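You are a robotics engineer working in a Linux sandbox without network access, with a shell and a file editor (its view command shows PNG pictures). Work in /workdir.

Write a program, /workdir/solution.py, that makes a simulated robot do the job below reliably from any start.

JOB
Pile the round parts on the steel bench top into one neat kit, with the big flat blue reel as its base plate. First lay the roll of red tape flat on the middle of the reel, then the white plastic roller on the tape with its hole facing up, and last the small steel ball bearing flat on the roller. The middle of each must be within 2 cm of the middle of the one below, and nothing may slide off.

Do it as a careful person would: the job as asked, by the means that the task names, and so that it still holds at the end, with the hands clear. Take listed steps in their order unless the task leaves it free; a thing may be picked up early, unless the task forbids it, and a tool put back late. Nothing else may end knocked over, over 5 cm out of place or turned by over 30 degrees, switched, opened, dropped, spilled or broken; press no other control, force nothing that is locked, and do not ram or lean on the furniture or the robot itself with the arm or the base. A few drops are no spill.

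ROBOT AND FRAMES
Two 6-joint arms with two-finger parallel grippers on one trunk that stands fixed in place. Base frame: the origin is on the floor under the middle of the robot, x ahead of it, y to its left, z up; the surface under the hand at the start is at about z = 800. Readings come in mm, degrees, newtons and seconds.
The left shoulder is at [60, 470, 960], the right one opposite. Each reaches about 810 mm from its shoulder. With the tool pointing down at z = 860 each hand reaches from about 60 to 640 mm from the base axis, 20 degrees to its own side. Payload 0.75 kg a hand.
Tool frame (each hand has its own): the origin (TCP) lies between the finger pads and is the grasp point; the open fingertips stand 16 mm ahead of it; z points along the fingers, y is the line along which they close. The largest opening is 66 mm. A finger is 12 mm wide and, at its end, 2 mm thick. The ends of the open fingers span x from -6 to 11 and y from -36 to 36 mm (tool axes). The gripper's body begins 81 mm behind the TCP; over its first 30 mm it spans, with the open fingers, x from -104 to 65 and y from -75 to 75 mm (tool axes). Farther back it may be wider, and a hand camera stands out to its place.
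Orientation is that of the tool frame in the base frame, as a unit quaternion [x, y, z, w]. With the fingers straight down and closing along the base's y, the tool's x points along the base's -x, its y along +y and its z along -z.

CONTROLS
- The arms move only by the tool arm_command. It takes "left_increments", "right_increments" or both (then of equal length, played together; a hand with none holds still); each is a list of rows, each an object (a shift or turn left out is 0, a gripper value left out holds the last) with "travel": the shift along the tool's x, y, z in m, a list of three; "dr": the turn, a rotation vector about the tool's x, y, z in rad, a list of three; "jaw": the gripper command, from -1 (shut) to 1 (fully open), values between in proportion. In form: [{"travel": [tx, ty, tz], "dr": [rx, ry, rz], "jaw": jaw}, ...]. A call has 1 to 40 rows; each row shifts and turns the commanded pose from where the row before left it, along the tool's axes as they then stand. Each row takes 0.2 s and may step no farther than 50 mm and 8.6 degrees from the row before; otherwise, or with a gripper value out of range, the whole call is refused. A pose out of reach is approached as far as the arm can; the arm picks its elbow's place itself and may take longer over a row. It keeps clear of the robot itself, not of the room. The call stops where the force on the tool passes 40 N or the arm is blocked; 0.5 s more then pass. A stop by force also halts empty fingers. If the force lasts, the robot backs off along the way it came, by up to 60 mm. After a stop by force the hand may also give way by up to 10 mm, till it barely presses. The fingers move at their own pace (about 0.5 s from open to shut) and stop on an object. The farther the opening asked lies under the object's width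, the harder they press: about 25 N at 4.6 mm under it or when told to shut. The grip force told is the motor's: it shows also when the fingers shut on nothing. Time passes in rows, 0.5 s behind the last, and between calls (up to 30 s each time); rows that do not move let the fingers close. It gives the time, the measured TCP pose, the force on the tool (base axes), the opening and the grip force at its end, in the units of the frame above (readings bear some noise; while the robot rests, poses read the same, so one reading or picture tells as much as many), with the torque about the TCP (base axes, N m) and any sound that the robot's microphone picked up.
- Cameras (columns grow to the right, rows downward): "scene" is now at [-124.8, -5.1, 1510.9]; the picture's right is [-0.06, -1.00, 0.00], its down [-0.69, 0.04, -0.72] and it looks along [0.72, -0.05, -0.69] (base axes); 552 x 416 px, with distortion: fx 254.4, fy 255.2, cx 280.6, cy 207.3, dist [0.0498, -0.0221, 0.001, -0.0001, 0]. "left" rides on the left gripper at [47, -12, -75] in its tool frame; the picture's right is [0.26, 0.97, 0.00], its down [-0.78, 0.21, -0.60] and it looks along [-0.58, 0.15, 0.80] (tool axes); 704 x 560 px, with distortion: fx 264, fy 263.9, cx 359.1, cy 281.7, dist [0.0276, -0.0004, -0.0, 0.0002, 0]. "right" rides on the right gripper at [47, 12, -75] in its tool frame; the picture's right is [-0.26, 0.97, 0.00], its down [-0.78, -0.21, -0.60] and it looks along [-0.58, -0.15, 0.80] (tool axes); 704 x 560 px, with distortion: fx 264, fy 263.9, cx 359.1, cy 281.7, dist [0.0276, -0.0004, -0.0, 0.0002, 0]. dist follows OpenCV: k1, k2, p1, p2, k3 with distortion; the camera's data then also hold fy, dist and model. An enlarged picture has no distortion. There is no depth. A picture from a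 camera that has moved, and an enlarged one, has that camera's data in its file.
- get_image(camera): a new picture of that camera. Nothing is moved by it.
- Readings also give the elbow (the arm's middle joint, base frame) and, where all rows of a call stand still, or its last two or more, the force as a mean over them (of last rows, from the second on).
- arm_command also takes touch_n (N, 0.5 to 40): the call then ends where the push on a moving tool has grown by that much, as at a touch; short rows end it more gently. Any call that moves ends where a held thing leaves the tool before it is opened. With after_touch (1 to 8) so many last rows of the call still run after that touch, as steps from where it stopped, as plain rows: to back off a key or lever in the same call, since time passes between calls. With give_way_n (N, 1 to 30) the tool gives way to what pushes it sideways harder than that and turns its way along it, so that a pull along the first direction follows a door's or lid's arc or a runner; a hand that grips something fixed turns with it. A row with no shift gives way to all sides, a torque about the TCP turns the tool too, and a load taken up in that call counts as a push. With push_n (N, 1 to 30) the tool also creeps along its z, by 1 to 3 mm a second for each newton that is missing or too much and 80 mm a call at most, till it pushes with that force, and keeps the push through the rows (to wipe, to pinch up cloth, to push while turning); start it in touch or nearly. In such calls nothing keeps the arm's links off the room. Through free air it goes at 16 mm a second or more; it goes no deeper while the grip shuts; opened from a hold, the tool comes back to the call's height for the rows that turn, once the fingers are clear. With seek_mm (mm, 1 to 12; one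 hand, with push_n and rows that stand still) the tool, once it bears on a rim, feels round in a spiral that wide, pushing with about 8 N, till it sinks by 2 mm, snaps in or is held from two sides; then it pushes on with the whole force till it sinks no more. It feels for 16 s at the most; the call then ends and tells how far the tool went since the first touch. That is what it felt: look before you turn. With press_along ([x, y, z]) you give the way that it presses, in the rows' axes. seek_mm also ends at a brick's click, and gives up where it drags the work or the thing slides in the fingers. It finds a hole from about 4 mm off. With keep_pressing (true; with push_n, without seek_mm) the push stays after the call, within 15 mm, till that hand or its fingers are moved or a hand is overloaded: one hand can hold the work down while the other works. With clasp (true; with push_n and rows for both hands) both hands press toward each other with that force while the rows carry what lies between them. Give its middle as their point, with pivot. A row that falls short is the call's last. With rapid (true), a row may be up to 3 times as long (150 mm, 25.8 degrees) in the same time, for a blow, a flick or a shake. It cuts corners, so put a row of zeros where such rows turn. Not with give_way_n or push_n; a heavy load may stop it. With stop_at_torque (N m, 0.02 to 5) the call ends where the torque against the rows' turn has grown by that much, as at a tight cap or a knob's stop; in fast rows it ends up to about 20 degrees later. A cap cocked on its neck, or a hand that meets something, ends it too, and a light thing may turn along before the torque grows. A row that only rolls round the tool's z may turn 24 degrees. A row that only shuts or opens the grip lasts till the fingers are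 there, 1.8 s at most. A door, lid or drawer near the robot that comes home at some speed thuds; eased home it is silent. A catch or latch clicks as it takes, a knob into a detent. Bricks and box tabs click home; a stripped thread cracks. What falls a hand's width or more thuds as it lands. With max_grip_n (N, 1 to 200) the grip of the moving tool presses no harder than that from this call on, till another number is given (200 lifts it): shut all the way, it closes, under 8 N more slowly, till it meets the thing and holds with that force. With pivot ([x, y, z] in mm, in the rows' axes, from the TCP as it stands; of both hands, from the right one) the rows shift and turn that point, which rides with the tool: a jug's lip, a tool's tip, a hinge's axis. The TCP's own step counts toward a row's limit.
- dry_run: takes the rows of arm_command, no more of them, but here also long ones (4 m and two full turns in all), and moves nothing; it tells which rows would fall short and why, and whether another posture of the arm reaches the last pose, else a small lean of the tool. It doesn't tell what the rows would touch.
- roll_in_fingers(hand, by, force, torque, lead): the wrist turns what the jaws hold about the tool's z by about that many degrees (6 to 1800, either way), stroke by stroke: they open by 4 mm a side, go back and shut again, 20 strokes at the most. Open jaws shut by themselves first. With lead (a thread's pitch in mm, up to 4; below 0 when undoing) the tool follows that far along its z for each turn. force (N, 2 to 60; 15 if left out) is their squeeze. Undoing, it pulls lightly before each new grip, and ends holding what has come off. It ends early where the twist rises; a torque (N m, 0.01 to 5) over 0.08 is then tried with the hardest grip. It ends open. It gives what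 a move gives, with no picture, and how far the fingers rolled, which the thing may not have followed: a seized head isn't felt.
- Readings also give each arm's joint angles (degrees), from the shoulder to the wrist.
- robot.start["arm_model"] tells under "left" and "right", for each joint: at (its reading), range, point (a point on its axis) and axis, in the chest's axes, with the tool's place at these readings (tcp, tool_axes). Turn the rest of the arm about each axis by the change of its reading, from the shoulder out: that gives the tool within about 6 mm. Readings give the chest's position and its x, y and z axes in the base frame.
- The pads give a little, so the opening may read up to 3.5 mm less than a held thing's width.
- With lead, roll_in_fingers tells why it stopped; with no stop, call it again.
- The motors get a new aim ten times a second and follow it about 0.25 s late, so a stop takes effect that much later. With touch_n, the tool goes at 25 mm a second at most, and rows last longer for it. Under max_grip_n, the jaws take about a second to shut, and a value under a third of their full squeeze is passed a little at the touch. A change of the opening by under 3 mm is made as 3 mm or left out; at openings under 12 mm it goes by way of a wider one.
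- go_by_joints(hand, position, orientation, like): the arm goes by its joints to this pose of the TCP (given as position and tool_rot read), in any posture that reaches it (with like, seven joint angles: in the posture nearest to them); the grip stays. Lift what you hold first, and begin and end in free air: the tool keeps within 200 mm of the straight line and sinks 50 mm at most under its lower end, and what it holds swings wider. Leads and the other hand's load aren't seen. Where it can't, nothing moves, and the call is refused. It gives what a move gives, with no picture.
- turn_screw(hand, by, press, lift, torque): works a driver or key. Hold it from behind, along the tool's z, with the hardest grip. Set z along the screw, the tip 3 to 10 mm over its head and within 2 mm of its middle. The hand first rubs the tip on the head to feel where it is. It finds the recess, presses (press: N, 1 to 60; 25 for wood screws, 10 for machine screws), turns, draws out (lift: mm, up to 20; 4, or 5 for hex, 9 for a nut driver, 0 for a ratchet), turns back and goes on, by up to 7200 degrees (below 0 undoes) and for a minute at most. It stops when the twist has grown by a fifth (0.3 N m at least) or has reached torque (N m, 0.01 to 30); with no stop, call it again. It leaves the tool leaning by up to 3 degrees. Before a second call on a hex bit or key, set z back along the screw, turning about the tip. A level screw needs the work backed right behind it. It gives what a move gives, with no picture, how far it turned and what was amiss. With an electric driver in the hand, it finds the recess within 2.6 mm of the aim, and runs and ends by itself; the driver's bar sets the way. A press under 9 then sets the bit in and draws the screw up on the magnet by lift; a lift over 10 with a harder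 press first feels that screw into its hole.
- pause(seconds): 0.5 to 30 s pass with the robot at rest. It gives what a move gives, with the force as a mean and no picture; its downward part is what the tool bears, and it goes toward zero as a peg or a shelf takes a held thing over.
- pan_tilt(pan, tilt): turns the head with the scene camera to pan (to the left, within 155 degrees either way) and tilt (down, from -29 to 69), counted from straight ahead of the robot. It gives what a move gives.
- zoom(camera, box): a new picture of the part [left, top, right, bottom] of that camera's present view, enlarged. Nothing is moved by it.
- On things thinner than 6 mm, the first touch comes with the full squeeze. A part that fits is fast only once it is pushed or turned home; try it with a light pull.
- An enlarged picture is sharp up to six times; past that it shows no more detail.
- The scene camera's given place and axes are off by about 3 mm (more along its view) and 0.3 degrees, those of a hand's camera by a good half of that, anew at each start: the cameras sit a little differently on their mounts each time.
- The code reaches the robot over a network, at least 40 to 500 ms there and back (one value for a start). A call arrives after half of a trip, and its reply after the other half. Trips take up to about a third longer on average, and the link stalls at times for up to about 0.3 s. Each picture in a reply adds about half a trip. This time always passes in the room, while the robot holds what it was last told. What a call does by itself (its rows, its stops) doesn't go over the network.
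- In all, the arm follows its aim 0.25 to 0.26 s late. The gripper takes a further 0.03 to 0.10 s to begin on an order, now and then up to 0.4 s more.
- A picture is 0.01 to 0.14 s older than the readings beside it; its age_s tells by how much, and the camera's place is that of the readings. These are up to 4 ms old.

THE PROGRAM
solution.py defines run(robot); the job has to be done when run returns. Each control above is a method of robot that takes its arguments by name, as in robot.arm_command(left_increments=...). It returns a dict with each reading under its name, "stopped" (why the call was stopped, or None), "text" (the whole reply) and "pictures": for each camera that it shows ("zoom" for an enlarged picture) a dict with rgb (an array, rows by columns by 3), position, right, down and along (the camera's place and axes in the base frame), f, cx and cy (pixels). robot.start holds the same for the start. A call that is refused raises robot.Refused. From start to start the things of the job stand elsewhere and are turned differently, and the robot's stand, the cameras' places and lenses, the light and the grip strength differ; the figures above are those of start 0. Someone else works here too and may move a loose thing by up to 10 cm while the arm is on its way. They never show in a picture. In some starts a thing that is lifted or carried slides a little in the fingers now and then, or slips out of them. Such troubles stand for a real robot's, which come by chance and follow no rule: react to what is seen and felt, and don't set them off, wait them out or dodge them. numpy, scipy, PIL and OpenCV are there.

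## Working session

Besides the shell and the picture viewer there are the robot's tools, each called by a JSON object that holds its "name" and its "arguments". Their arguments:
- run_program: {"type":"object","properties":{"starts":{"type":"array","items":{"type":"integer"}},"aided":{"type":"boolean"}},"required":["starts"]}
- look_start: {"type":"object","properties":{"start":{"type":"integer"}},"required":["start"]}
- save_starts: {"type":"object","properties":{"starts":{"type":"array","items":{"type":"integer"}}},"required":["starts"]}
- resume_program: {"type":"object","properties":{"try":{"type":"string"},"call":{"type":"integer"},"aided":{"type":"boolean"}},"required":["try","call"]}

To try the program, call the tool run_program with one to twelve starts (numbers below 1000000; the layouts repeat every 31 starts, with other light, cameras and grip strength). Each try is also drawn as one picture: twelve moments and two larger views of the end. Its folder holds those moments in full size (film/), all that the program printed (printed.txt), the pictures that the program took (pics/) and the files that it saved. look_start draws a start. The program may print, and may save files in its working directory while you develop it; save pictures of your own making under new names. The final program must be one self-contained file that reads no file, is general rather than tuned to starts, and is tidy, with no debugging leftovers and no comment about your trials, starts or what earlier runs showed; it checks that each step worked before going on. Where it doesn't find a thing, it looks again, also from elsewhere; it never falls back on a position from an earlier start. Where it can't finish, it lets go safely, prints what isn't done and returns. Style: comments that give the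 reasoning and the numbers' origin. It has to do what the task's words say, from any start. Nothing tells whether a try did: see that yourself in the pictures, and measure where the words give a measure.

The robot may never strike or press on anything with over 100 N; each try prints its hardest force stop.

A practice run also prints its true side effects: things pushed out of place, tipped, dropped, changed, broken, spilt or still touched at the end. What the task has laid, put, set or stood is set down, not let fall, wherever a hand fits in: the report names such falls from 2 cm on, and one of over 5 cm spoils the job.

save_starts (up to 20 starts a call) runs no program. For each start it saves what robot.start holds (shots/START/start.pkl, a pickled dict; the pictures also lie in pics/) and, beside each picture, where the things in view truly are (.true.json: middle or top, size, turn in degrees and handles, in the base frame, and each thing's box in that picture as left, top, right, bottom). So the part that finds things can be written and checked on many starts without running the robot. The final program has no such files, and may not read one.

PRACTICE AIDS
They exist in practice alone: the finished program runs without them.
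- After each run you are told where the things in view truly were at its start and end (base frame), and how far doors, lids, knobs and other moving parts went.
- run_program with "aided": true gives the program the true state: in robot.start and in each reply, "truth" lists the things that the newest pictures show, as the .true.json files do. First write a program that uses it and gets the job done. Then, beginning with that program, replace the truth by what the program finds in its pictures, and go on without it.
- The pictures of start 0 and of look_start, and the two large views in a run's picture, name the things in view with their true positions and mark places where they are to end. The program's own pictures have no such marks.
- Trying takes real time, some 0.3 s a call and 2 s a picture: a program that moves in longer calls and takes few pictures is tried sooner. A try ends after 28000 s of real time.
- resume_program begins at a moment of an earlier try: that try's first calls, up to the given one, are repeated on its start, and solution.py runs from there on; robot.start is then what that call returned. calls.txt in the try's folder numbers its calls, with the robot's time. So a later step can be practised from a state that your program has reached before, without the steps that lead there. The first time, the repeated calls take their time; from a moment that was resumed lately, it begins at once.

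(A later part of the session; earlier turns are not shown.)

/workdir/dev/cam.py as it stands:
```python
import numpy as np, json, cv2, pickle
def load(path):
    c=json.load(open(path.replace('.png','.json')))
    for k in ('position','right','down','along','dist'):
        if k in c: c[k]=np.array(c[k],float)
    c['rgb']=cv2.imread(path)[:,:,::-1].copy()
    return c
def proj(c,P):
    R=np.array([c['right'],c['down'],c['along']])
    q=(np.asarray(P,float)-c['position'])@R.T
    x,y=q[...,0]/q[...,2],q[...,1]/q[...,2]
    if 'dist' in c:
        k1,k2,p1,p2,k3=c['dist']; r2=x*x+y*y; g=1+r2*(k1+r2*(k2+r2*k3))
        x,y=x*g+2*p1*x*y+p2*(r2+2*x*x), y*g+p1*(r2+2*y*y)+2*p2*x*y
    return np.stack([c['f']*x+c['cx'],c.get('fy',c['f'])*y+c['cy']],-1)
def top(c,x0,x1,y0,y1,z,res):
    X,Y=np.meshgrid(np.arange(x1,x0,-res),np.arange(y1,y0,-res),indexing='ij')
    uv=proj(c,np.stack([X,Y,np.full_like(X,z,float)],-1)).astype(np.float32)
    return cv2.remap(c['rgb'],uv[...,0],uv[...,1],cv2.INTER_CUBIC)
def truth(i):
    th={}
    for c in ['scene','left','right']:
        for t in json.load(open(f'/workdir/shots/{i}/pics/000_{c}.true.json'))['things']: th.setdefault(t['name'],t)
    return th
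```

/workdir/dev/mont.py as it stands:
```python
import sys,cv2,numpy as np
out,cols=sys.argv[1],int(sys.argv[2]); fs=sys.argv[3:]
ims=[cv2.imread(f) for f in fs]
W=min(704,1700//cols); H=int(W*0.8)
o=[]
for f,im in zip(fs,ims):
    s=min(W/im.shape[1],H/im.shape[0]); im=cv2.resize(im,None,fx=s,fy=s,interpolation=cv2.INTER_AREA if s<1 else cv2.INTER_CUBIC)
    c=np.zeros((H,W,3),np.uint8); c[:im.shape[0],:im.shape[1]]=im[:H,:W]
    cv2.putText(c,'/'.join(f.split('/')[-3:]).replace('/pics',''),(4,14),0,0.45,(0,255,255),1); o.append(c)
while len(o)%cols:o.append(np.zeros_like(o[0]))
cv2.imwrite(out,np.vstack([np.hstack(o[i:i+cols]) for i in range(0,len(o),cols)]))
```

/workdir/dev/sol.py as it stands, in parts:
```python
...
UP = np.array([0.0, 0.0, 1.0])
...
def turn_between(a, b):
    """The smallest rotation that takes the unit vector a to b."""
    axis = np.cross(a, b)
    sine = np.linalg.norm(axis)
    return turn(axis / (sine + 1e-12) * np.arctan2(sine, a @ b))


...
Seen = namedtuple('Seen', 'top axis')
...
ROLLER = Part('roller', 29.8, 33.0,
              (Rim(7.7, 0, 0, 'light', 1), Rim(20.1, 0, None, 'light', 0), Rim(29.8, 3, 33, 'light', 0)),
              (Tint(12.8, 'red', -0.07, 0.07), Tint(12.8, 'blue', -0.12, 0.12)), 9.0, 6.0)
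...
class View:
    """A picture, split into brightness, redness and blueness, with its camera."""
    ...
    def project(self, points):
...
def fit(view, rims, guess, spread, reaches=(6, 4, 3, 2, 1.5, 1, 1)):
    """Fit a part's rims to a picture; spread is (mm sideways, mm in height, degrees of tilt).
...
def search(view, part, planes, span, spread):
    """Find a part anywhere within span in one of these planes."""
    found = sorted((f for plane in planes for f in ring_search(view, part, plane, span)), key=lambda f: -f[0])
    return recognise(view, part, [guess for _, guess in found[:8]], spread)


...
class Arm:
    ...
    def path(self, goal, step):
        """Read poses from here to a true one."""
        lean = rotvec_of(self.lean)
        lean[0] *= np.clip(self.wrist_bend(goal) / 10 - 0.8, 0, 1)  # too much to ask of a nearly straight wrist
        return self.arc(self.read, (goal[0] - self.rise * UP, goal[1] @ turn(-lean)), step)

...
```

```bash
cd /workdir; for s in 3 41; do echo == $s; grep -v " go \[" runs/010_start$s/log.txt | cut -c1-200 | head -75; done
```

```text
== 3
[7 t5] BENCH reel [516.4 -22.8 812. ] on None; tape [ 558.5 -301.2  819. ] on None; roller [480.4 148.9 833. ] on None; bearing [ 477.6 -286.7  812. ] on None; front 360.0
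[7 t5] PLAN right tape cost 0.3 tilt 28 yaws 0 0 reel [516.4 -22.8 812. ]
[11 t13]   locate tape [ 558.  -293.9  819. ] d [-0.4  7.2] tcp-top [-40.   -5.4  50.4] lean [-0.4  0.5  0.2] rise -0.4 cam [ 1.4 -0.2 -3.5]
[13 t15]   locate tape [ 558.1 -294.3  819. ] d [ 0.1 -0.4] tcp-top [-25.4   0.6  27.9] lean [-0.4  0.5  0.2] rise -0.3 cam [ 1.6 -0.3 -3.5]
[15 t17]   locate tape [ 558.3 -294.6  819. ] d [ 0.2 -0.3] tcp-top [-15.7   0.7   7.7] lean [-0.4  0.4  0.2] rise -0.3 cam [ 1.4 -0.5 -3.5]
[17 t18]   locate tape [ 558.2 -294.8  819. ] d [-0.1 -0.2] tcp-top [-1.1  0.2  3.5] lean [-0.4  0.4  0.2] rise -0.0 cam [ 1.5 -0.4 -3.3]
[18 t20]   jaw -1 60.8 [ 558.2 -296.4  822.7]
[21 t25]   in_hand [ 2.4 -0.   3.1] [-47.   0. -88.] d [ 1.2 -1.6 -0.3] 0.6deg 
[21 t25]   locate reel [514.4 -19.2 812. ] d [-2.   3.6] tcp-top [ -1.3 -69.3  46.1] lean [-0.2  0.6  0.1] rise 0.9 cam [ 1.5 -0.4 -3.3]
[23 t27]   in_hand [ 2.2 -0.1  3.3] [-47.   0. -88.] d [-0.3 -0.1  0.1] 0.1deg 
[29 t34]   jaw 1 66.0 [516.5 -17.2 834.8]
[29 t34]   set_down: off goal [1.9 1.7 0.8]
[30 t35]   jaw 1 66.0 [516.5 -17.2 834.8]
[38 t43] BENCH reel [516.4 -22.9 812. ] on None; tape [517.6 -22.  831. ] on reel; roller [480.4 148.9 833. ] on None; bearing [ 477.6 -286.7  812. ] on None; front 360.0
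[38 t43] PLAN left roller cost 3.3 tilt 38 yaws -25 0 tape [517.6 -22.  831. ]
[42 t52]   locate roller [478.9 151.3 833. ] d [-1.5  2.4] tcp-top [-32.2  15.4  52. ] lean [ 1.1 -1.5 -0.9] rise -2.0 cam [-1.   0.4  0.4]
[44 t54]   locate roller [478.1 151.  833. ] d [-0.8 -0.3] tcp-top [-21.9  10.9  33.1] lean [ 1.2 -1.4 -0.9] rise -1.8 cam [-0.9 -0.   0.7]
[46 t56]   locate roller [478.  151.2 833. ] d [-0.1  0.2] tcp-top [-13.1   6.7   1.1] lean [ 1.9 -0.2 -1.5] rise -0.3 cam [-1.2  0.3  0.7]
[48 t58]   locate roller [476.7 152.2 833. ] d [-1.3  1. ] tcp-top [ 0.4  0.5 -6. ] lean [ 1.1 -0.4 -0.8] rise -0.6 cam [-1.1  0.3  0.6]
[49 t60]   jaw -1 58.9 [477.5 152.  827.4]
[52 t64]   in_hand [-3.1 -0.2 -5.8] [-62.   0. -78.] d [ 0.3  0.4 -0.6] 0.3deg 
[52 t64]   locate tape [513.7 -24.9 831. ] d [-3.9 -2.9] tcp-top [-0.4 71.  45.8] lean [ 0.2  2.2 -0.1] rise -4.5 cam [-1.1  0.3  0.6]
[54 t66]   in_hand [-3.2 -0.4 -6. ] [-62.   0. -78.] d [-0.  -0.2 -0.2] 0.0deg 
[60 t72]   jaw 1 66.0 [514.9 -26.5 862.8]
[60 t72]   set_down: off goal [ 0.  -0.9  0.9]
[61 t73]   jaw 1 66.0 [514.9 -26.5 862.8]
[69 t82] BENCH reel [516.7 -23.  812. ] on None; tape [517.1 -22.1 831. ] on reel; roller [521.3 -24.5 864. ] on tape; bearing [ 477.6 -286.7  812. ] on None; front 360.0
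[69 t82] PLAN right bearing cost 1.7 tilt 28 yaws 0 0 roller [521.3 -24.5 864. ]
[73 t90]   locate bearing [ 478.6 -279.5  812. ] d [1.  7.2] tcp-top [-40.6  -8.5  51. ] lean [-0.5  0.4  0.3] rise 0.0 cam [ 1.6 -0.4 -3.5]
[75 t92]   locate bearing [ 478.8 -279.8  812. ] d [ 0.2 -0.2] tcp-top [-26.3   1.4  26.7] lean [-0.5  0.3  0.2] rise 0.1 cam [ 1.5 -0.5 -3.2]
[77 t94]   locate bearing [ 478.9 -280.   812. ] d [ 0.  -0.2] tcp-top [-16.6   0.6  12.8] lean [-0.5  0.3  0.3] rise 0.1 cam [ 1.2 -0.3 -3.4]
[79 t95]   locate bearing [ 478.4 -280.4  812. ] d [-0.4 -0.4] tcp-top [-2.2  0.3  8.1] lean [-0.4  0.4  0.2] rise -0.0 cam [ 1.5 -0.3 -3.4]
[80 t97]   jaw -1 38.7 [ 476.2 -280.9  820.1]
[83 t102]   in_hand [ 4.  -0.2 11.2] [-47.   0. -88.] d [2.2 0.4 3. ] 0.6deg 
[83 t102]   locate roller [518.1 -19.4 864. ] d [-3.2  5.1] tcp-top [ -5.2 -69.5  42.5] lean [-1.2 -0.5  0.6] rise -1.6 cam [ 1.5 -0.3 -3.4]
[85 t104]   in_hand [ 4.2  0.  11. ] [-47.   0. -88.] d [ 0.2  0.2 -0.2] 0.2deg 
[92 t112]   jaw 1 65.7 [517.6 -18.9 885.9]
[92 t112]   set_down: off goal [ 0.5  1.6 -3.4]
[93 t113]   jaw 1 65.7 [517.6 -18.9 885.8]
[101 t121] BENCH reel [516.7 -23.  812. ] on None; tape [517.2 -22.  831. ] on reel; roller [ 668.2 -477.4  833. ] on None; bearing [583.4 -25.4 812. ] on None; front 360.0
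[101 t121] PLAN right roller cost 15.0 tilt 38 yaws 0 0 tape [517.2 -22.  831. ]
[105 t130]   locate roller None d None tcp-top None lean [-1.2 -0.5  0.6] rise -1.6 cam [ 1.6 -0.4 -4.2]
[106 t131]   jaw 1 65.7 [ 639.7 -477.1  915.3]
[114 t138] BENCH reel [516.7 -23.  812. ] on None; tape [517.1 -22.  831. ] on reel; roller [ 668.2 -477.4  833. ] on None; bearing [583.4 -25.4 812. ] on None; front 360.0
[114 t138] PLAN right roller cost 15.0 tilt 38 yaws 0 0 tape [517.1 -22.  831. ]
[118 t147]   locate roller None d None tcp-top None lean [-1.2 -0.5  0.6] rise -1.6 cam [ 1.6 -0.3 -3.7]
[119 t148]   jaw 1 65.7 [ 638.2 -476.1  914.5]
[127 t155] BENCH reel [516.7 -23.  812. ] on None; tape [517.2 -22.  831. ] on reel; roller [ 668.1 -477.3  833. ] on None; bearing [583.4 -25.4 812. ] on None; front 360.0
[127 t155] PLAN right roller cost 15.0 tilt 38 yaws 0 0 tape [517.2 -22.  831. ]
[131 t164]   locate roller None d None tcp-top None lean [-1.2 -0.5  0.6] rise -1.6 cam [ 1.9 -0.3 -4. ]
[132 t166]   jaw 1 65.7 [ 639.4 -476.5  914.8]
[140 t172] BENCH reel [516.7 -23.  812. ] on None; tape [517.2 -22.  831. ] on reel; roller [518.9 -24.5 864. ] on tape; bearing [517.9 -23.1 876. ] on roller; front 360.0
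== 41
[7 t6] BENCH reel [568.6  -8.4 812. ] on None; tape [ 361.4 -182.   819. ] on None; roller [486.8 281.1 833. ] on None; bearing [330.  -78.8 812. ] on None; front 308.0
[7 t6] PLAN right tape cost 7.6 tilt 42 yaws -60 0 reel [568.6  -8.4 812. ]
[11 t20]   locate tape None d None tcp-top None lean [0. 0. 0.] rise 0.0 cam [-0.6 -0.5  1.2]
[12 t21]   jaw 1 66.0 [ 324.6 -173.2  869.1]
[20 t31] BENCH reel [568.5  -8.4 812. ] on None; tape [ 418.5 -146.1  819. ] on None; roller [486.8 281.1 833. ] on None; bearing [330.  -78.8 812. ] on None; front 308.0
[20 t31] PLAN right tape cost 6.4 tilt 42 yaws -40 0 reel [568.5  -8.4 812. ]
[24 t43]   locate tape [ 423.5 -144.4  819. ] d [4.9 1.7] tcp-top [-35.5  27.6  50.4] lean [ 0.2  0.9 -0.2] rise -0.9 cam [-0.8 -0.2  0.8]
[26 t45]   locate tape [ 423.3 -144.2  819. ] d [-0.2  0.2] tcp-top [-19.6  16.9  29.5] lean [ 0.2  0.8 -0.2] rise -0.5 cam [-0.6 -0.6  1.3]
[28 t47]   locate tape [ 422.8 -143.9  819. ] d [-0.5  0.3] tcp-top [-12.1  11.3   8.9] lean [ 0.3  0.6 -0.3] rise -0.8 cam [-1.  -0.1  0.8]
[30 t49]   locate tape [ 422.9 -144.4  819. ] d [ 0.1 -0.5] tcp-top [-2.3  2.6  2.8] lean [ 0.3  0.6 -0.2] rise -0.5 cam [-0.8 -0.6  1.3]
[31 t51]   jaw -1 60.3 [ 419.9 -143.1  822.4]
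[34 t56]   in_hand [-0.6 -0.1  4.2] [-66.   0. -75.] d [-0.2  1.3  0. ] 0.2deg 
[34 t56]   locate reel [572.8  -7.3 812. ] d [4.2 1.1] tcp-top [-8.2 68.8 48.3] lean [-0.6 -0.1  0.5] rise 2.4 cam [-0.8 -0.6  1.3]
[36 t59]   in_hand [-0.4  0.   4. ] [-66.   0. -75.] d [ 0.1  0.1 -0.2] 0.0deg 
[41 t65]   jaw 1 66.0 [571.3  -9.3 833. ]
[41 t65]   set_down: off goal [0.7 0.  1.7]
[42 t66]   jaw 1 66.0 [571.3  -9.3 833. ]
[50 t75] BENCH reel [563.1  -9.2 812. ] on None; tape [569.3  -8.4 831. ] on reel; roller [486.9 281.1 833. ] on None; bearing [330.  -78.8 812. ] on None; front 308.0
[50 t75] PLAN left roller cost 9.8 tilt 46 yaws 60 0 tape [569.3  -8.4 831. ]
[54 t88]   locate roller [485.6 279.8 833. ] d [-1.2 -1.3] tcp-top [-18.8 -31.2  56.1] lean [-0.7 -3.2  0.6] rise 1.9 cam [-0.1  2.1  0.5]
[56 t91]   locate roller [485.1 279.7 833. ] d [-0.5 -0.2] tcp-top [-13.7 -22.7  29.3] lean [-0.7 -3.1  0.7] rise 1.9 cam [-0.2  2.1  0.8]
[58 t93]   locate roller [483.7 279.1 833. ] d [-1.3 -0.6] tcp-top [ -7.4 -12.6  -0.3] lean [-0.7 -2.4  0.6] rise 2.6 cam [-0.1  2.   0.8]
[60 t95]   locate roller [484.1 279.5 833. ] d [0.4 0.4] tcp-top [ 0.1 -3.7 -5.1] lean [-0.8 -2.2  0.8] rise 2.9 cam [-0.1  1.8  1.1]
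[61 t97]   jaw -1 58.7 [483.4 276.2 825. ]
[64 t103]   in_hand [-5.4  2.3 -1.7] [-72.   0. -70.] d [0. 0. 0.] 0.0deg SAME
[64 t103]   locate tape [575.5 -10.  831. ] d [ 6.2 -1.6] tcp-top [-9.2 60.2 44.4] lean [-0.6  2.   0.5] rise -5.1 cam [-0.1  1.8  1.1]
[66 t106]   in_hand [-5.4  2.3 -1.7] [-72.   0. -70.] d [0. 0. 0.] 0.0deg SAME
[71 t112]   jaw 1 66.0 [571.7 -10.4 862.9]
[71 t112]   set_down: off goal [-0.4 -0.4 -1.2]
[72 t112]   jaw 1 66.0 [571.7 -10.4 862.9]
[80 t122] BENCH reel [568.7  -8.7 812. ] on None; tape [535.6 -61.1 831. ] on reel; roller [567.5  -9.9 845. ] on reel; bearing [330.  -78.8 812. ] on None; front 308.0
[80 t122] PLAN right roller cost 11.5 tilt 42 yaws 12 0 None [380.  90. 800.]
[84 t135]   locate roller [572.5  -7.6 845. ] d [5.  2.4] tcp-top [-41.3  -7.3  53.8] lean [-0.3 -2.1  0.2] rise 0.6 cam [-0.3 -0.3  1. ]
[86 t137]   locate roller [571.9  -8.  845. ] d [-0.6 -0.4] tcp-top [-22.7  -5.   34.5] lean [-0.4 -1.9  0.3] rise 1.1 cam [-0.4 -0.3  1.1]
[88 t139]   locate roller [571.8  -8.2 845. ] d [-0.  -0.2] tcp-top [-16.5  -2.   -0.7] lean [-0.5 -0.9  0.5] rise 1.7 cam [-0.6 -0.5  1.1]
[90 t141]   locate roller [571.8  -8.  845. ] d [-0.   0.1] tcp-top [-17.9  -4.1  -4.3] lean [-0.6 -1.   0.6] rise 1.4 cam [-0.5 -0.7  1.2]
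[92 t142]   locate roller [571.5  -7.8 845. ] d [-0.3  0.2] tcp-top [-17.   -4.3  -3.1] lean [-0.3 -1.   0.2] rise 1.5 cam [-0.6 -0.7  1.3]
[94 t144]   locate roller [571.1  -9.1 845. ] d [-0.5 -1.3] tcp-top [ 0.  -0.5 -4.9] lean [-0.4 -1.1  0.3] rise 1.4 cam [-0.6 -0.7  1.3]
[95 t146]   jaw -1 58.9 [571.4  -8.7 838.8]
[98 t152]   in_hand [-2.8 -0.3 -4.1] [-67.  -1. -74.] d [ 0.  -0.3 -0.2] 0.1deg 
[104 t159]   jaw 1 66.0 [379.6  92.  826.2]
[104 t159]   set_down: off goal [-0.5  1.3 -0.5]
[105 t160]   jaw 1 66.0 [379.6  92.  826.2]
[113 t169] BENCH reel [568.7  -8.4 812. ] on None; tape [534.7 -62.3 831. ] on reel; roller [380.   91.1 833. ] on None; bearing [330.  -78.8 812. ] on None; front 308.0
[113 t169] PLAN right tape cost 3.6 tilt 42 yaws 0 0 reel [568.7  -8.4 812. ]
[117 t180]   locate tape [538.9 -61.4 831. ] d [4.1 0.8] tcp-top [-41.1   2.4  51.2] lean [-0.2 -0.3  0.2] rise 0.5 cam [-1.  -0.4  1.1]
[119 t182]   locate tape [538.6 -61.3 831. ] d [-0.3  0.1] tcp-top [-25.2  -0.4  29.7] lean [-0.3 -0.2  0.2] rise 0.7 cam [-0.6 -0.8  0.8]
[121 t185]   locate tape [538.4 -60.9 831. ] d [-0.1  0.4] tcp-top [-20.4  -0.3   7.9] lean [-0.3 -0.3  0.3] rise 1.1 cam [-0.7 -0.5  1.1]
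[123 t186]   locate tape [538.1 -60.8 831. ] d [-0.3  0.1] tcp-top [-3.5  1.1  3. ] lean [-0.3 -0.3  0.3] rise 1.0 cam [-0.5 -0.5  1.1]
[124 t188]   jaw -1 60.3 [535.4 -61.5 833.4]
[127 t192]   in_hand [-0.3  0.1  4.6] [-67.   1. -74.] d [-0.8  1.4  0.4] 0.2deg 
[127 t192]   locate reel [574.   -6.3 812. ] d [5.3 2. ] tcp-top [ -7.4 -62.3  45.7] lean [-0.3  0.   0.3] rise 1.7 cam [-0.5 -0.5  1.1]
[129 t194]   in_hand [-0.3  0.2  4.5] [-67.   1. -74.] d [ 0.1  0.1 -0. ] 0.0deg 
[134 t201]   jaw 1 66.0 [571.4  -8.3 832.9]
[134 t201]   set_down: off goal [-0.3  0.4  0.4]
[135 t202]   jaw 1 66.0 [571.4  -8.3 832.9]
[143 t211] BENCH reel [568.7  -8.7 812. ] on None; tape [569.5  -7.3 831. ] on reel; roller [380.   91.1 833. ] on None; bearing [330.  -78.8 812. ] on None; front 308.0
[143 t211] PLAN right roller cost 14.7 tilt 46 yaws 40 0 tape [569.5  -7.3 831. ]
[147 t225]   locate roller [380.6  92.3 833. ] d [0.6 1.2] tcp-top [-30.1 -25.7  56.2] lean [ 0.6 -3.2 -0.6] rise 3.8 cam [-0.1 -0.3  1.1]
[149 t227]   locate roller [380.5  92.4 833. ] d [-0.1  0.1] tcp-top [-19.4 -16.8  34. ] lean [ 0.4 -2.9 -0.5] rise 4.8 cam [-0.5  0.   1.1]
[151 t229]   locate roller None d None tcp-top None lean [ 0.4 -2.9 -0.5] rise 4.8 cam [-0.9 -0.4  1. ]
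[152 t230]   jaw 1 66.0 [383.8  75.7 828.8]
[160 t240] BENCH reel [568.7  -8.6 812. ] on None; tape [569.5  -7.3 831. ] on reel; roller [380.   91.1 833. ] on None; bearing [330.  -78.8 812. ] on None; front 308.0
[160 t240] PLAN right roller cost 15.5 tilt 42 yaws 0 0 tape [569.5  -7.3 831. ]
[164 t254]   locate roller [382.   93.3 833. ] d [2.1 2.3] tcp-top [-41.   -0.   53.1] lean [-0.5 -1.8  0.3] rise 0.7 cam [-0.7 -0.3  0.8]
[166 t256]   locate roller [381.7  93.2 833. ] d [-0.3 -0.2] tcp-top [-24.9  -1.8  34.2] lean [-0.3 -1.5  0.2] rise 1.4 cam [-0.4 -0.5  1.3]
[168 t258]   locate roller [381.7  93.8 833. ] d [-0.   0.6] tcp-top [-16.7   0.2   0. ] lean [-0.7 -0.2  0.5] rise 2.2 cam [-0.5 -0.5  1.2]
[170 t260]   locate roller [380.3  92.1 833. ] d [-1.4 -1.6] tcp-top [ 0.7  0.  -6.7] lean [-0.3 -0.7  0.2] rise 1.6 cam [-0.6 -0.4  1.2]
[171 t262]   jaw -1 59.1 [381.2  93.3 825.1]
[174 t267]   in_hand [-2.2  0.1 -6.5] [-68.   1. -74.] d [ 1.  -0.3 -0.9] 0.6deg 
[174 t267]   locate tape [573.2  -6.3 831. ] d [3.7 1.1] tcp-top [-1.7 65.6 49.4] lean [-0.6 -0.3  0.4] rise 1.8 cam [-0.6 -0.4  1.2]
[176 t270]   in_hand [-1.9  0.  -6.5] [-68.   0. -74.] d [ 0.3 -0.1  0. ] 0.3deg 
[181 t276]   jaw 1 66.0 [574.1  -5.  856.2]
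[181 t276]   set_down: off goal [-1.3 -0.7  0. ]
[182 t277]   jaw 1 66.0 [574.1  -5.  856.2]
```

View /workdir/runs/010_start3/film.png

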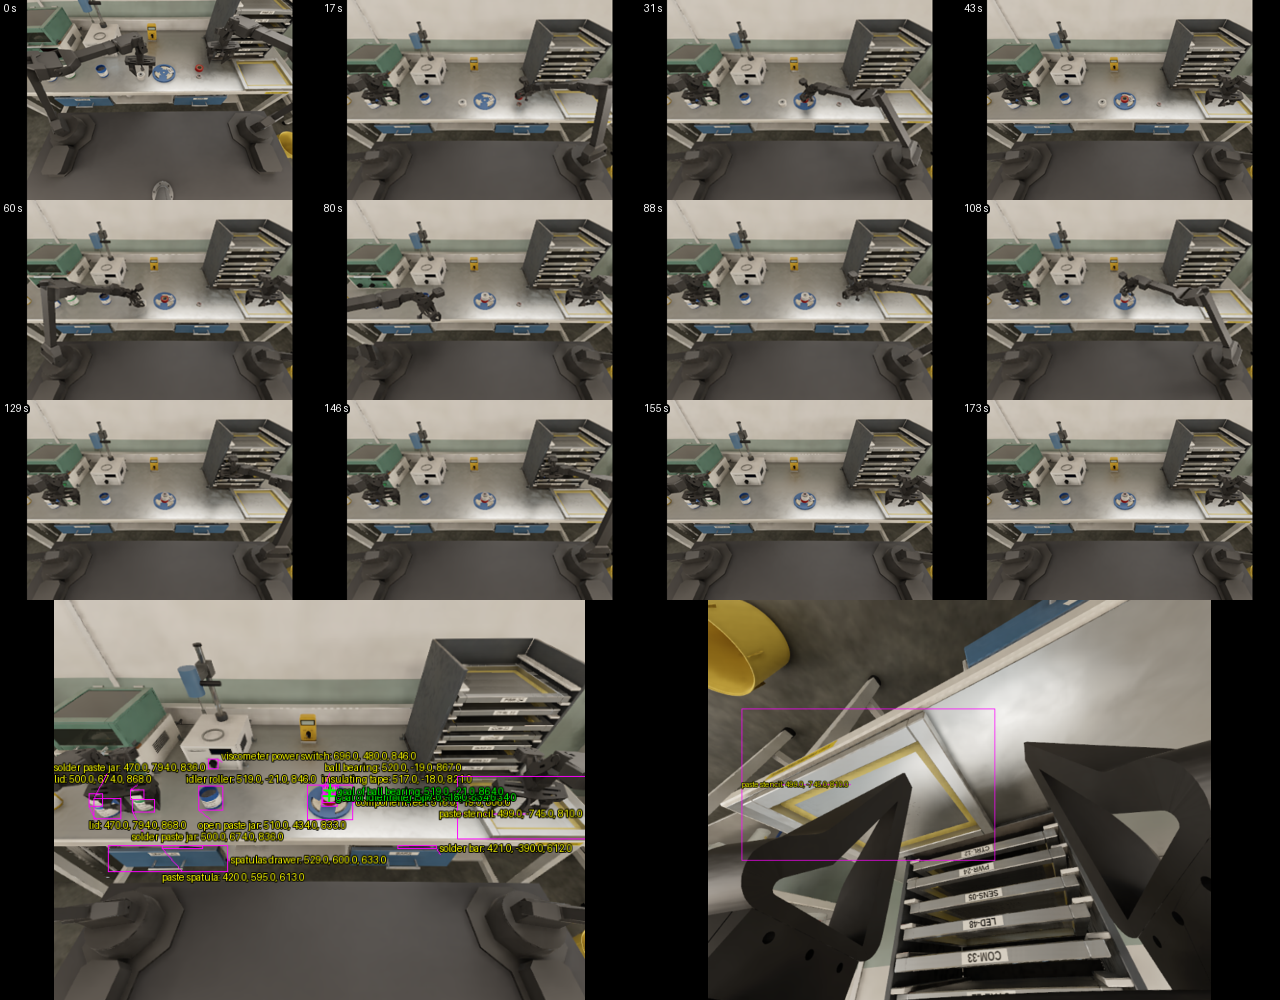

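```bash
cd /workdir; sed -n '/^\[64 /,/^\[80 /p' runs/010_start41/log.txt | cut -c1-200;  sed -n '/^\[190 /,/^\[215 /p' runs/010_start41/log.txt | cut -c1-200; ls runs/010_start41/pics | grep png | tr '\n' ' '; ls runs/010_start41/film
```

```text
[64 t103]   in_hand [-5.4  2.3 -1.7] [-72.   0. -70.] d [0. 0. 0.] 0.0deg SAME
[64 t103]   locate tape [575.5 -10.  831. ] d [ 6.2 -1.6] tcp-top [-9.2 60.2 44.4] lean [-0.6  2.   0.5] rise -5.1 cam [-0.1  1.8  1.1]
[65 t106]    l go [572. -10. 882.] err [-1.3 -0.1 -2.8] ang [ 0.6  0.5 -0.2] F [30.  0. -6.] q [58.  0. 25.] bias [ 0.   0.4  0.8 -0.2 -0.1] w 58.4
[66 t106]   in_hand [-5.4  2.3 -1.7] [-72.   0. -70.] d [0. 0. 0.] 0.0deg SAME
[67 t107]    l go [572. -10. 869.] err [-2.1 -1.  -3. ] ang [-0.2  0.7 -0. ] F [-21.  -1.   1.] q [59.  2. 23.] bias [0.1 0.4 1.  0.  0.1] w 58.4
[71 t112]   jaw 1 66.0 [571.7 -10.4 862.9]
[71 t112]   set_down: off goal [-0.4 -0.4 -1.2]
[72 t112]   jaw 1 66.0 [571.7 -10.4 862.9]
[73 t115]    l go [550.  10. 903.] err [2.7 1.7 4.4] ang [-0.2 -1.   0.4] F [26.  0. -4.] q [69.  1. 21.] bias [ 0.1  0.4  0.8 -0.1 -0.3] w 66.0
[74 t116]    l go [553.   9. 945.] err [0.3 0.7 3.5] ang [-0.3 -0.5  0.3] F [ 0. -0. -9.] q [65.  2. 28.] bias [ 0.   0.2  0.9 -0.1 -0.5] w 66.0
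[75 t120]    l go [279. 265. 965.] err [0.5 0.5 1.7] ang [ 0.2  0.1 -0.1] F [12. -0. -0.] q [129.   1.  53.] bias [ 0.   0.2  0.9 -0.1 -0.5] w 66.0
[80 t122] BENCH reel [568.7  -8.7 812. ] on None; tape [535.6 -61.1 831. ] on reel; roller [567.5  -9.9 845. ] on reel; bearing [330.  -78.8 812. ] on None; front 308.0
[190 t286] BENCH reel [568.8  -8.5 812. ] on None; tape [570.   -7.3 831. ] on reel; roller [569.9  -6.6 864. ] on tape; bearing [330.  -78.8 812. ] on None; front 308.0
[190 t286] PLAN left bearing cost 7.0 tilt 46 yaws -40 0 roller [569.9  -6.6 864. ]
[191 t295]    l go [204. 207. 965.] err [ 1.4 -1.   0.4] ang [-0.4  0.1  0.3] F [1. 1. 6.] q [129.   1.  52.] bias [ 0.   0.2  0.9 -0.1 -0.5] w 66.0
[192 t298]    l go [340. -39. 945.] err [-0.6 -0.6  2.3] ang [-0.1 -0.2 -0.1] F [-17.  -5.   0.] q [81. 53. 50.] bias [ 0.   0.   0.9 -0.1 -0.5] w 66.0
[193 t301]    l go [340. -39. 866.] err [-0.2  1.7 -0.6] ang [-0.1  0.2  0.2] F [2. 2. 5.] q [85. 61. 44.] bias [ 0.   0.1  0.9 -0.1 -0.4] w 66.0
[194 t301]   locate bearing [339.3 -82.2 812. ] d [ 9.2 -3.3] tcp-top [-38.2  21.4  53.2] lean [ 0.7  0.7 -0.8] rise -0.7 cam [-0.1  1.8  0.9]
[195 t303]    l go [346. -53. 838.] err [1.1 0.9 1.4] ang [-0.4 -0.3 -0.2] F [-16.  -2.   5.] q [81. 61. 42.] bias [-0.1  0.2  0.7 -0.1 -0.1] w 66.0
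[196 t303]   locate bearing None d None tcp-top None lean [ 0.7  0.7 -0.8] rise -0.7 cam [-0.3  1.9  1. ]
[197 t304]   jaw 1 66.0 [347.3 -54.  839.4]
[198 t306]    l go [354. -25. 879.] err [ 1.5 -0.7 -2.8] ang [ 0.4 -0.1 -0.3] F [18.  2. -7.] q [85. 58. 45.] bias [-0.   0.4  0.5 -0.2 -0.3] w 66.0
[199 t308]    l go [354. -26. 941.] err [-0.1  0.9 -1.4] ang [ 0.4 -0.  -0.3] F [-0. -2. -9.] q [82. 52. 50.] bias [-0.   0.5  0.4 -0.3 -0.2] w 66.0
[200 t311]    l go [204. 207. 961.] err [-0.8 -1.8  0.7] ang [-0.1  0.2 -0.2] F [13.  1. -1.] q [129.  -1.  53.] bias [-0.   0.5  0.4 -0.3 -0.2] w 66.0
[205 t314] BENCH reel [568.8  -8.5 812. ] on None; tape [570.   -7.3 831. ] on reel; roller [569.9  -6.6 864. ] on tape; bearing [330.  -78.8 812. ] on None; front 308.0
[205 t314] PLAN left bearing cost 7.0 tilt 46 yaws -40 0 roller [569.9  -6.6 864. ]
[206 t323]    l go [204. 207. 961.] err [-1.1  0.2  0.1] ang [-0.1  0.3  0.1] F [-1.  1.  6.] q [129.  -1.  53.] bias [-0.   0.5  0.4 -0.3 -0.2] w 66.0
[207 t326]    l go [340. -39. 941.] err [ 0.8 -0.7  3.1] ang [-0.2 -0.3  0.4] F [-16.  -4.   0.] q [81. 51. 49.] bias [ 0.   0.4  0.5 -0.2 -0.5] w 66.0
[208 t329]    l go [340. -39. 862.] err [-0.6 -0.1  0.1] ang [-0.4  0.2  0.2] F [3. 1. 5.] q [85. 60. 43.] bias [-0.   0.3  0.5 -0.1 -0.4] w 66.0
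[209 t329]   locate bearing [339.4 -82.2 812. ] d [ 9.4 -3.4] tcp-top [-38.7  19.5  49.5] lean [ 0.7  0.6 -0.8] rise -0.6 cam [-0.  2.  1.]
[210 t331]    l go [346. -53. 838.] err [0.6 0.1 2.6] ang [-0.1 -0.  -0.2] F [-16.  -3.   5.] q [81. 60. 42.] bias [-0.1  0.3  0.3 -0.5 -0.1] w 66.0
[211 t331]   locate bearing None d None tcp-top None lean [ 0.7  0.6 -0.8] rise -0.6 cam [-0.3  1.9  0.4]
[212 t332]   jaw 1 66.0 [346.6 -54.2 840.4]
[213 t334]    l go [354. -25. 880.] err [-0.4 -0.5 -2.6] ang [-0. -0. -0.] F [18.  3. -7.] q [86. 58. 45.] bias [-0.   0.4  0.5 -0.3 -0.3] w 66.0
[214 t336]    l go [353. -25. 941.] err [-0.9  0.9 -0. ] ang [ 0.3 -0.  -0.1] F [ 0. -1. -8.] q [82. 51. 50.] bias [-0.   0.3  0.6 -0.4 -0.3] w 66.0
[215 t339]    l go [204. 207. 961.] err [ 0.8 -2.2  0.3] ang [-0.2  0.4  0.1] F [12.  2. -1.] q [129.  -1.  53.] bias [-0.   0.3  0.6 -0.4 -0.3] w 66.0
000_left.png 000_right.png 000_scene.png 005_scene.png 006_zoom.png 007_zoom.png 008_zoom.png 014_right.png 021_scene.png 022_zoom.png 023_zoom.png 024_zoom.png 030_right.png 032_right.png 034_right.png 037_right.png 042_right.png 044_right.png 058_scene.png 059_zoom.png 060_zoom.png 061_zoom.png 067_left.png 069_left.png 071_left.png 074_left.png 079_left.png 081_left.png 095_scene.png 096_zoom.png 097_zoom.png 098_zoom.png 103_right.png 106_right.png 108_right.png 110_right.png 112_right.png 115_right.png 119_right.png 133_scene.png 134_zoom.png 135_zoom.png 136_zoom.png 141_right.png 143_right.png 145_right.png 147_right.png 152_right.png 154_right.png 167_scene.png 168_zoom.png 169_zoom.png 170_zoom.png 175_right.png 177_right.png 179_right.png 186_scene.png 187_zoom.png 188_zoom.png 189_zoom.png 194_right.png 196_right.png 198_right.png 200_right.png 204_right.png 207_right.png 219_scene.png 220_zoom.png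 221_zoom.png 222_zoom.png 226_left.png 229_left.png 235_scene.png 236_zoom.png 237_zoom.png 238_zoom.png 242_left.png 245_left.png 251_scene.png 252_zoom.png 253_zoom.png 254_zoom.png 258_left.png 260_left.png 267_scene.png 268_zoom.png 269_zoom.png 270_zoom.png 274_left.png 276_left.png 283_scene.png 284_zoom.png 285_zoom.png 286_zoom.png 290_left.png 292_left.png 299_scene.png 300_zoom.png 301_zoom.png 302_zoom.png 306_left.png 308_left.png 315_scene.png 316_zoom.png 317_zoom.png 318_zoom.png 322_left.png 324_left.png 00_0s.png
01_31s.png
02_56s.png
03_89s.png
04_122s.png
05_169s.png
06_211s.png
07_270s.png
08_342s.png
09_421s.png
10_453s.png
11_483s.png
```

```bash
cd /workdir; P=runs/010_start41/pics; python3 dev/mont.py /tmp/m.png 3 $P/{071,074,079,081}_left.png $P/097_zoom.png $P/179_right.png $P/{226,229}_left.png runs/010_start3/pics/$(ls runs/010_start3/pics | grep zoom.png | tail -2 | head -1)
```

```text
(no output)
```

View /tmp/m.png

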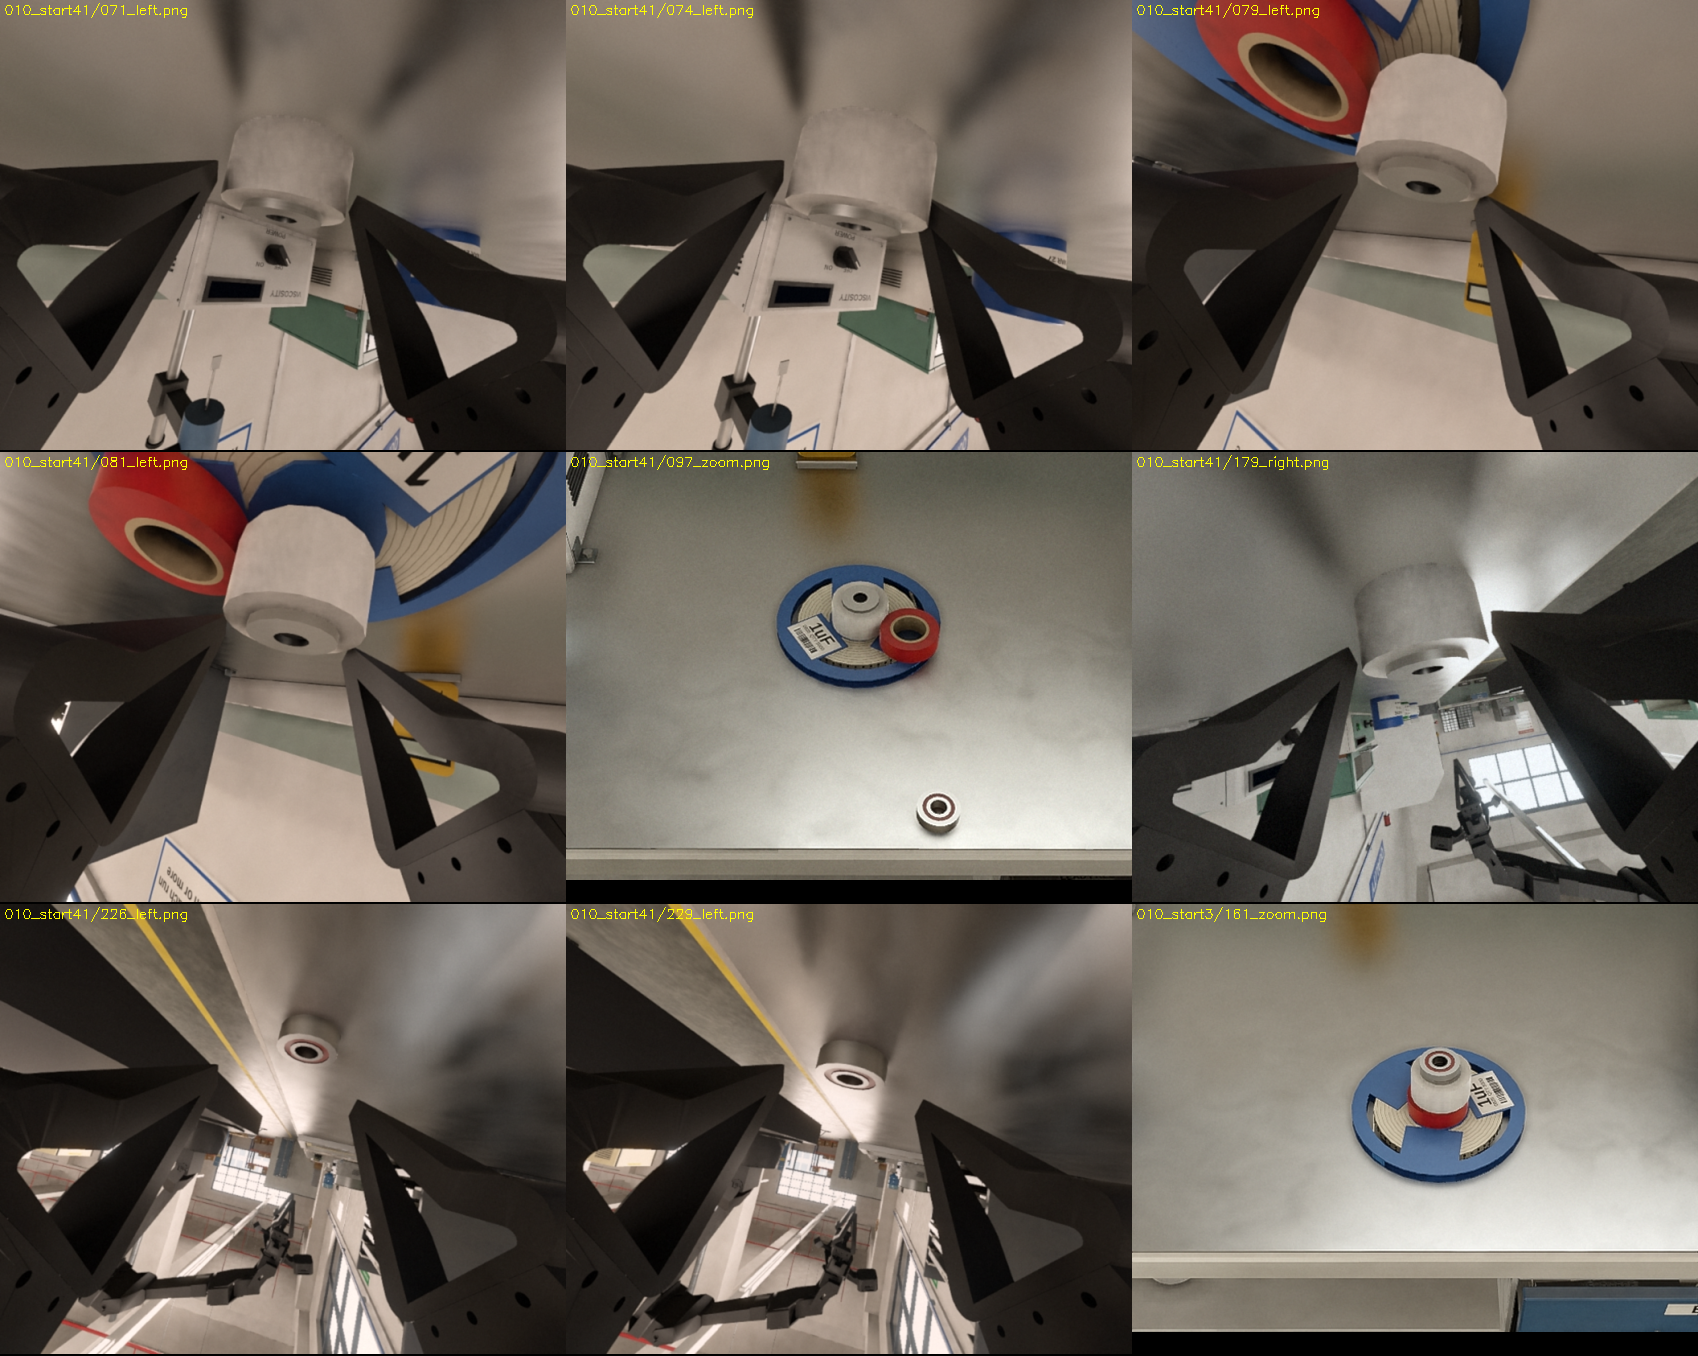

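```bash
cd /workdir; cat > /tmp/ov.py <<'E'
import sys,glob,time,pickle; sys.path.insert(0,'dev')
from sol import *
from cam import load
np.set_printoptions(precision=1,suppress=True,linewidth=200)
def overlay(f,part,seen,rings,size=560):
    pic=load(f); v=View(pic)
    fr=turn_between(UP,seen.axis)
    A=np.linspace(0,2*np.pi,48,endpoint=False); C=np.stack([np.cos(A),np.sin(A),0*A],1)@fr.T
    P=[v.project(seen.top+r*C-d*seen.axis) for r,d in rings]
    al=np.vstack(P); c=(al.min(0)+al.max(0))/2; h=(al.max(0)-al.min(0)).max()*0.6; k=size/2/h
    im=cv2.warpAffine(pic['rgb'][:,:,::-1],np.array([[k,0,size/2-k*c[0]],[0,k,size/2-k*c[1]]]),(size,size),flags=cv2.INTER_CUBIC)
    im=np.clip((im.astype(float)-np.percentile(im,2))*235/(np.percentile(im,99)-np.percentile(im,2)),0,255).astype(np.uint8)
    for p in P:
        for q in (p-c)*k+size/2: cv2.circle(im,tuple(np.int32(q)),1,(0,255,0),-1)
    cv2.putText(im,f[5:].replace('/pics',''),(4,14),0,0.5,(0,255,255),1)
    return im
if __name__=='__main__':
    out=[]
    for f,top in (('runs/010_start41/pics/067_left.png',[486,280,833]),('runs/010_start41/pics/069_left.png',[486,280,833]),('runs/010_start41/pics/103_right.png',[572,-8,845]),('runs/010_start41/pics/106_right.png',[572,-8,845]),('runs/005_start3/pics/069_left.png',[479,151,833]),('runs/010_start41/pics/079_left.png',[621,36,875])):
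        v=View(load(f)); s=search(v,ROLLER,[Seen(np.array(top,float)+dz*UP,UP) for dz in (0,-10,10,-20)],35,(15,10,12))
        print(f,s and (s.top,s.axis*57),s and fit(v,ROLLER.rims,s,(15,10,4))[1]*100)
        if s: out.append(overlay(f,ROLLER,s,[(7.7,0),(20.1,0),(29.8,3),(29.8,33)]))
    while len(out)<6: out.append(out[0]*0)
    cv2.imwrite('/tmp/m.png',np.vstack([np.hstack(out[:3]),np.hstack(out[3:])]))
E
python3 /tmp/ov.py
```

```text
runs/010_start41/pics/067_left.png (array([484.4, 275.3, 829.5]), array([ 2. ,  2.6, 56.9])) [100.   72.5  88.9]
runs/010_start41/pics/069_left.png (array([484.7, 276.3, 830.2]), array([ 1.9,  2.6, 56.9])) [100.   75.   72.2]
runs/010_start41/pics/103_right.png (array([570.8,  -9.9, 843.4]), array([ 0.9,  1.9, 57. ])) [100.   70.   77.8]
runs/010_start41/pics/106_right.png (array([570.6,  -9.7, 843.7]), array([ 0.7,  1.8, 57. ])) [100.   82.5  79.2]
runs/005_start3/pics/069_left.png (array([477.8, 145.1, 838.1]), array([-0.8,  0.3, 57. ])) [100.   67.5  94.4]
runs/010_start41/pics/079_left.png (array([607.6,  39.2, 870.1]), array([ 2.4, -0.4, 56.9])) [100.   73.2  44.4]
```

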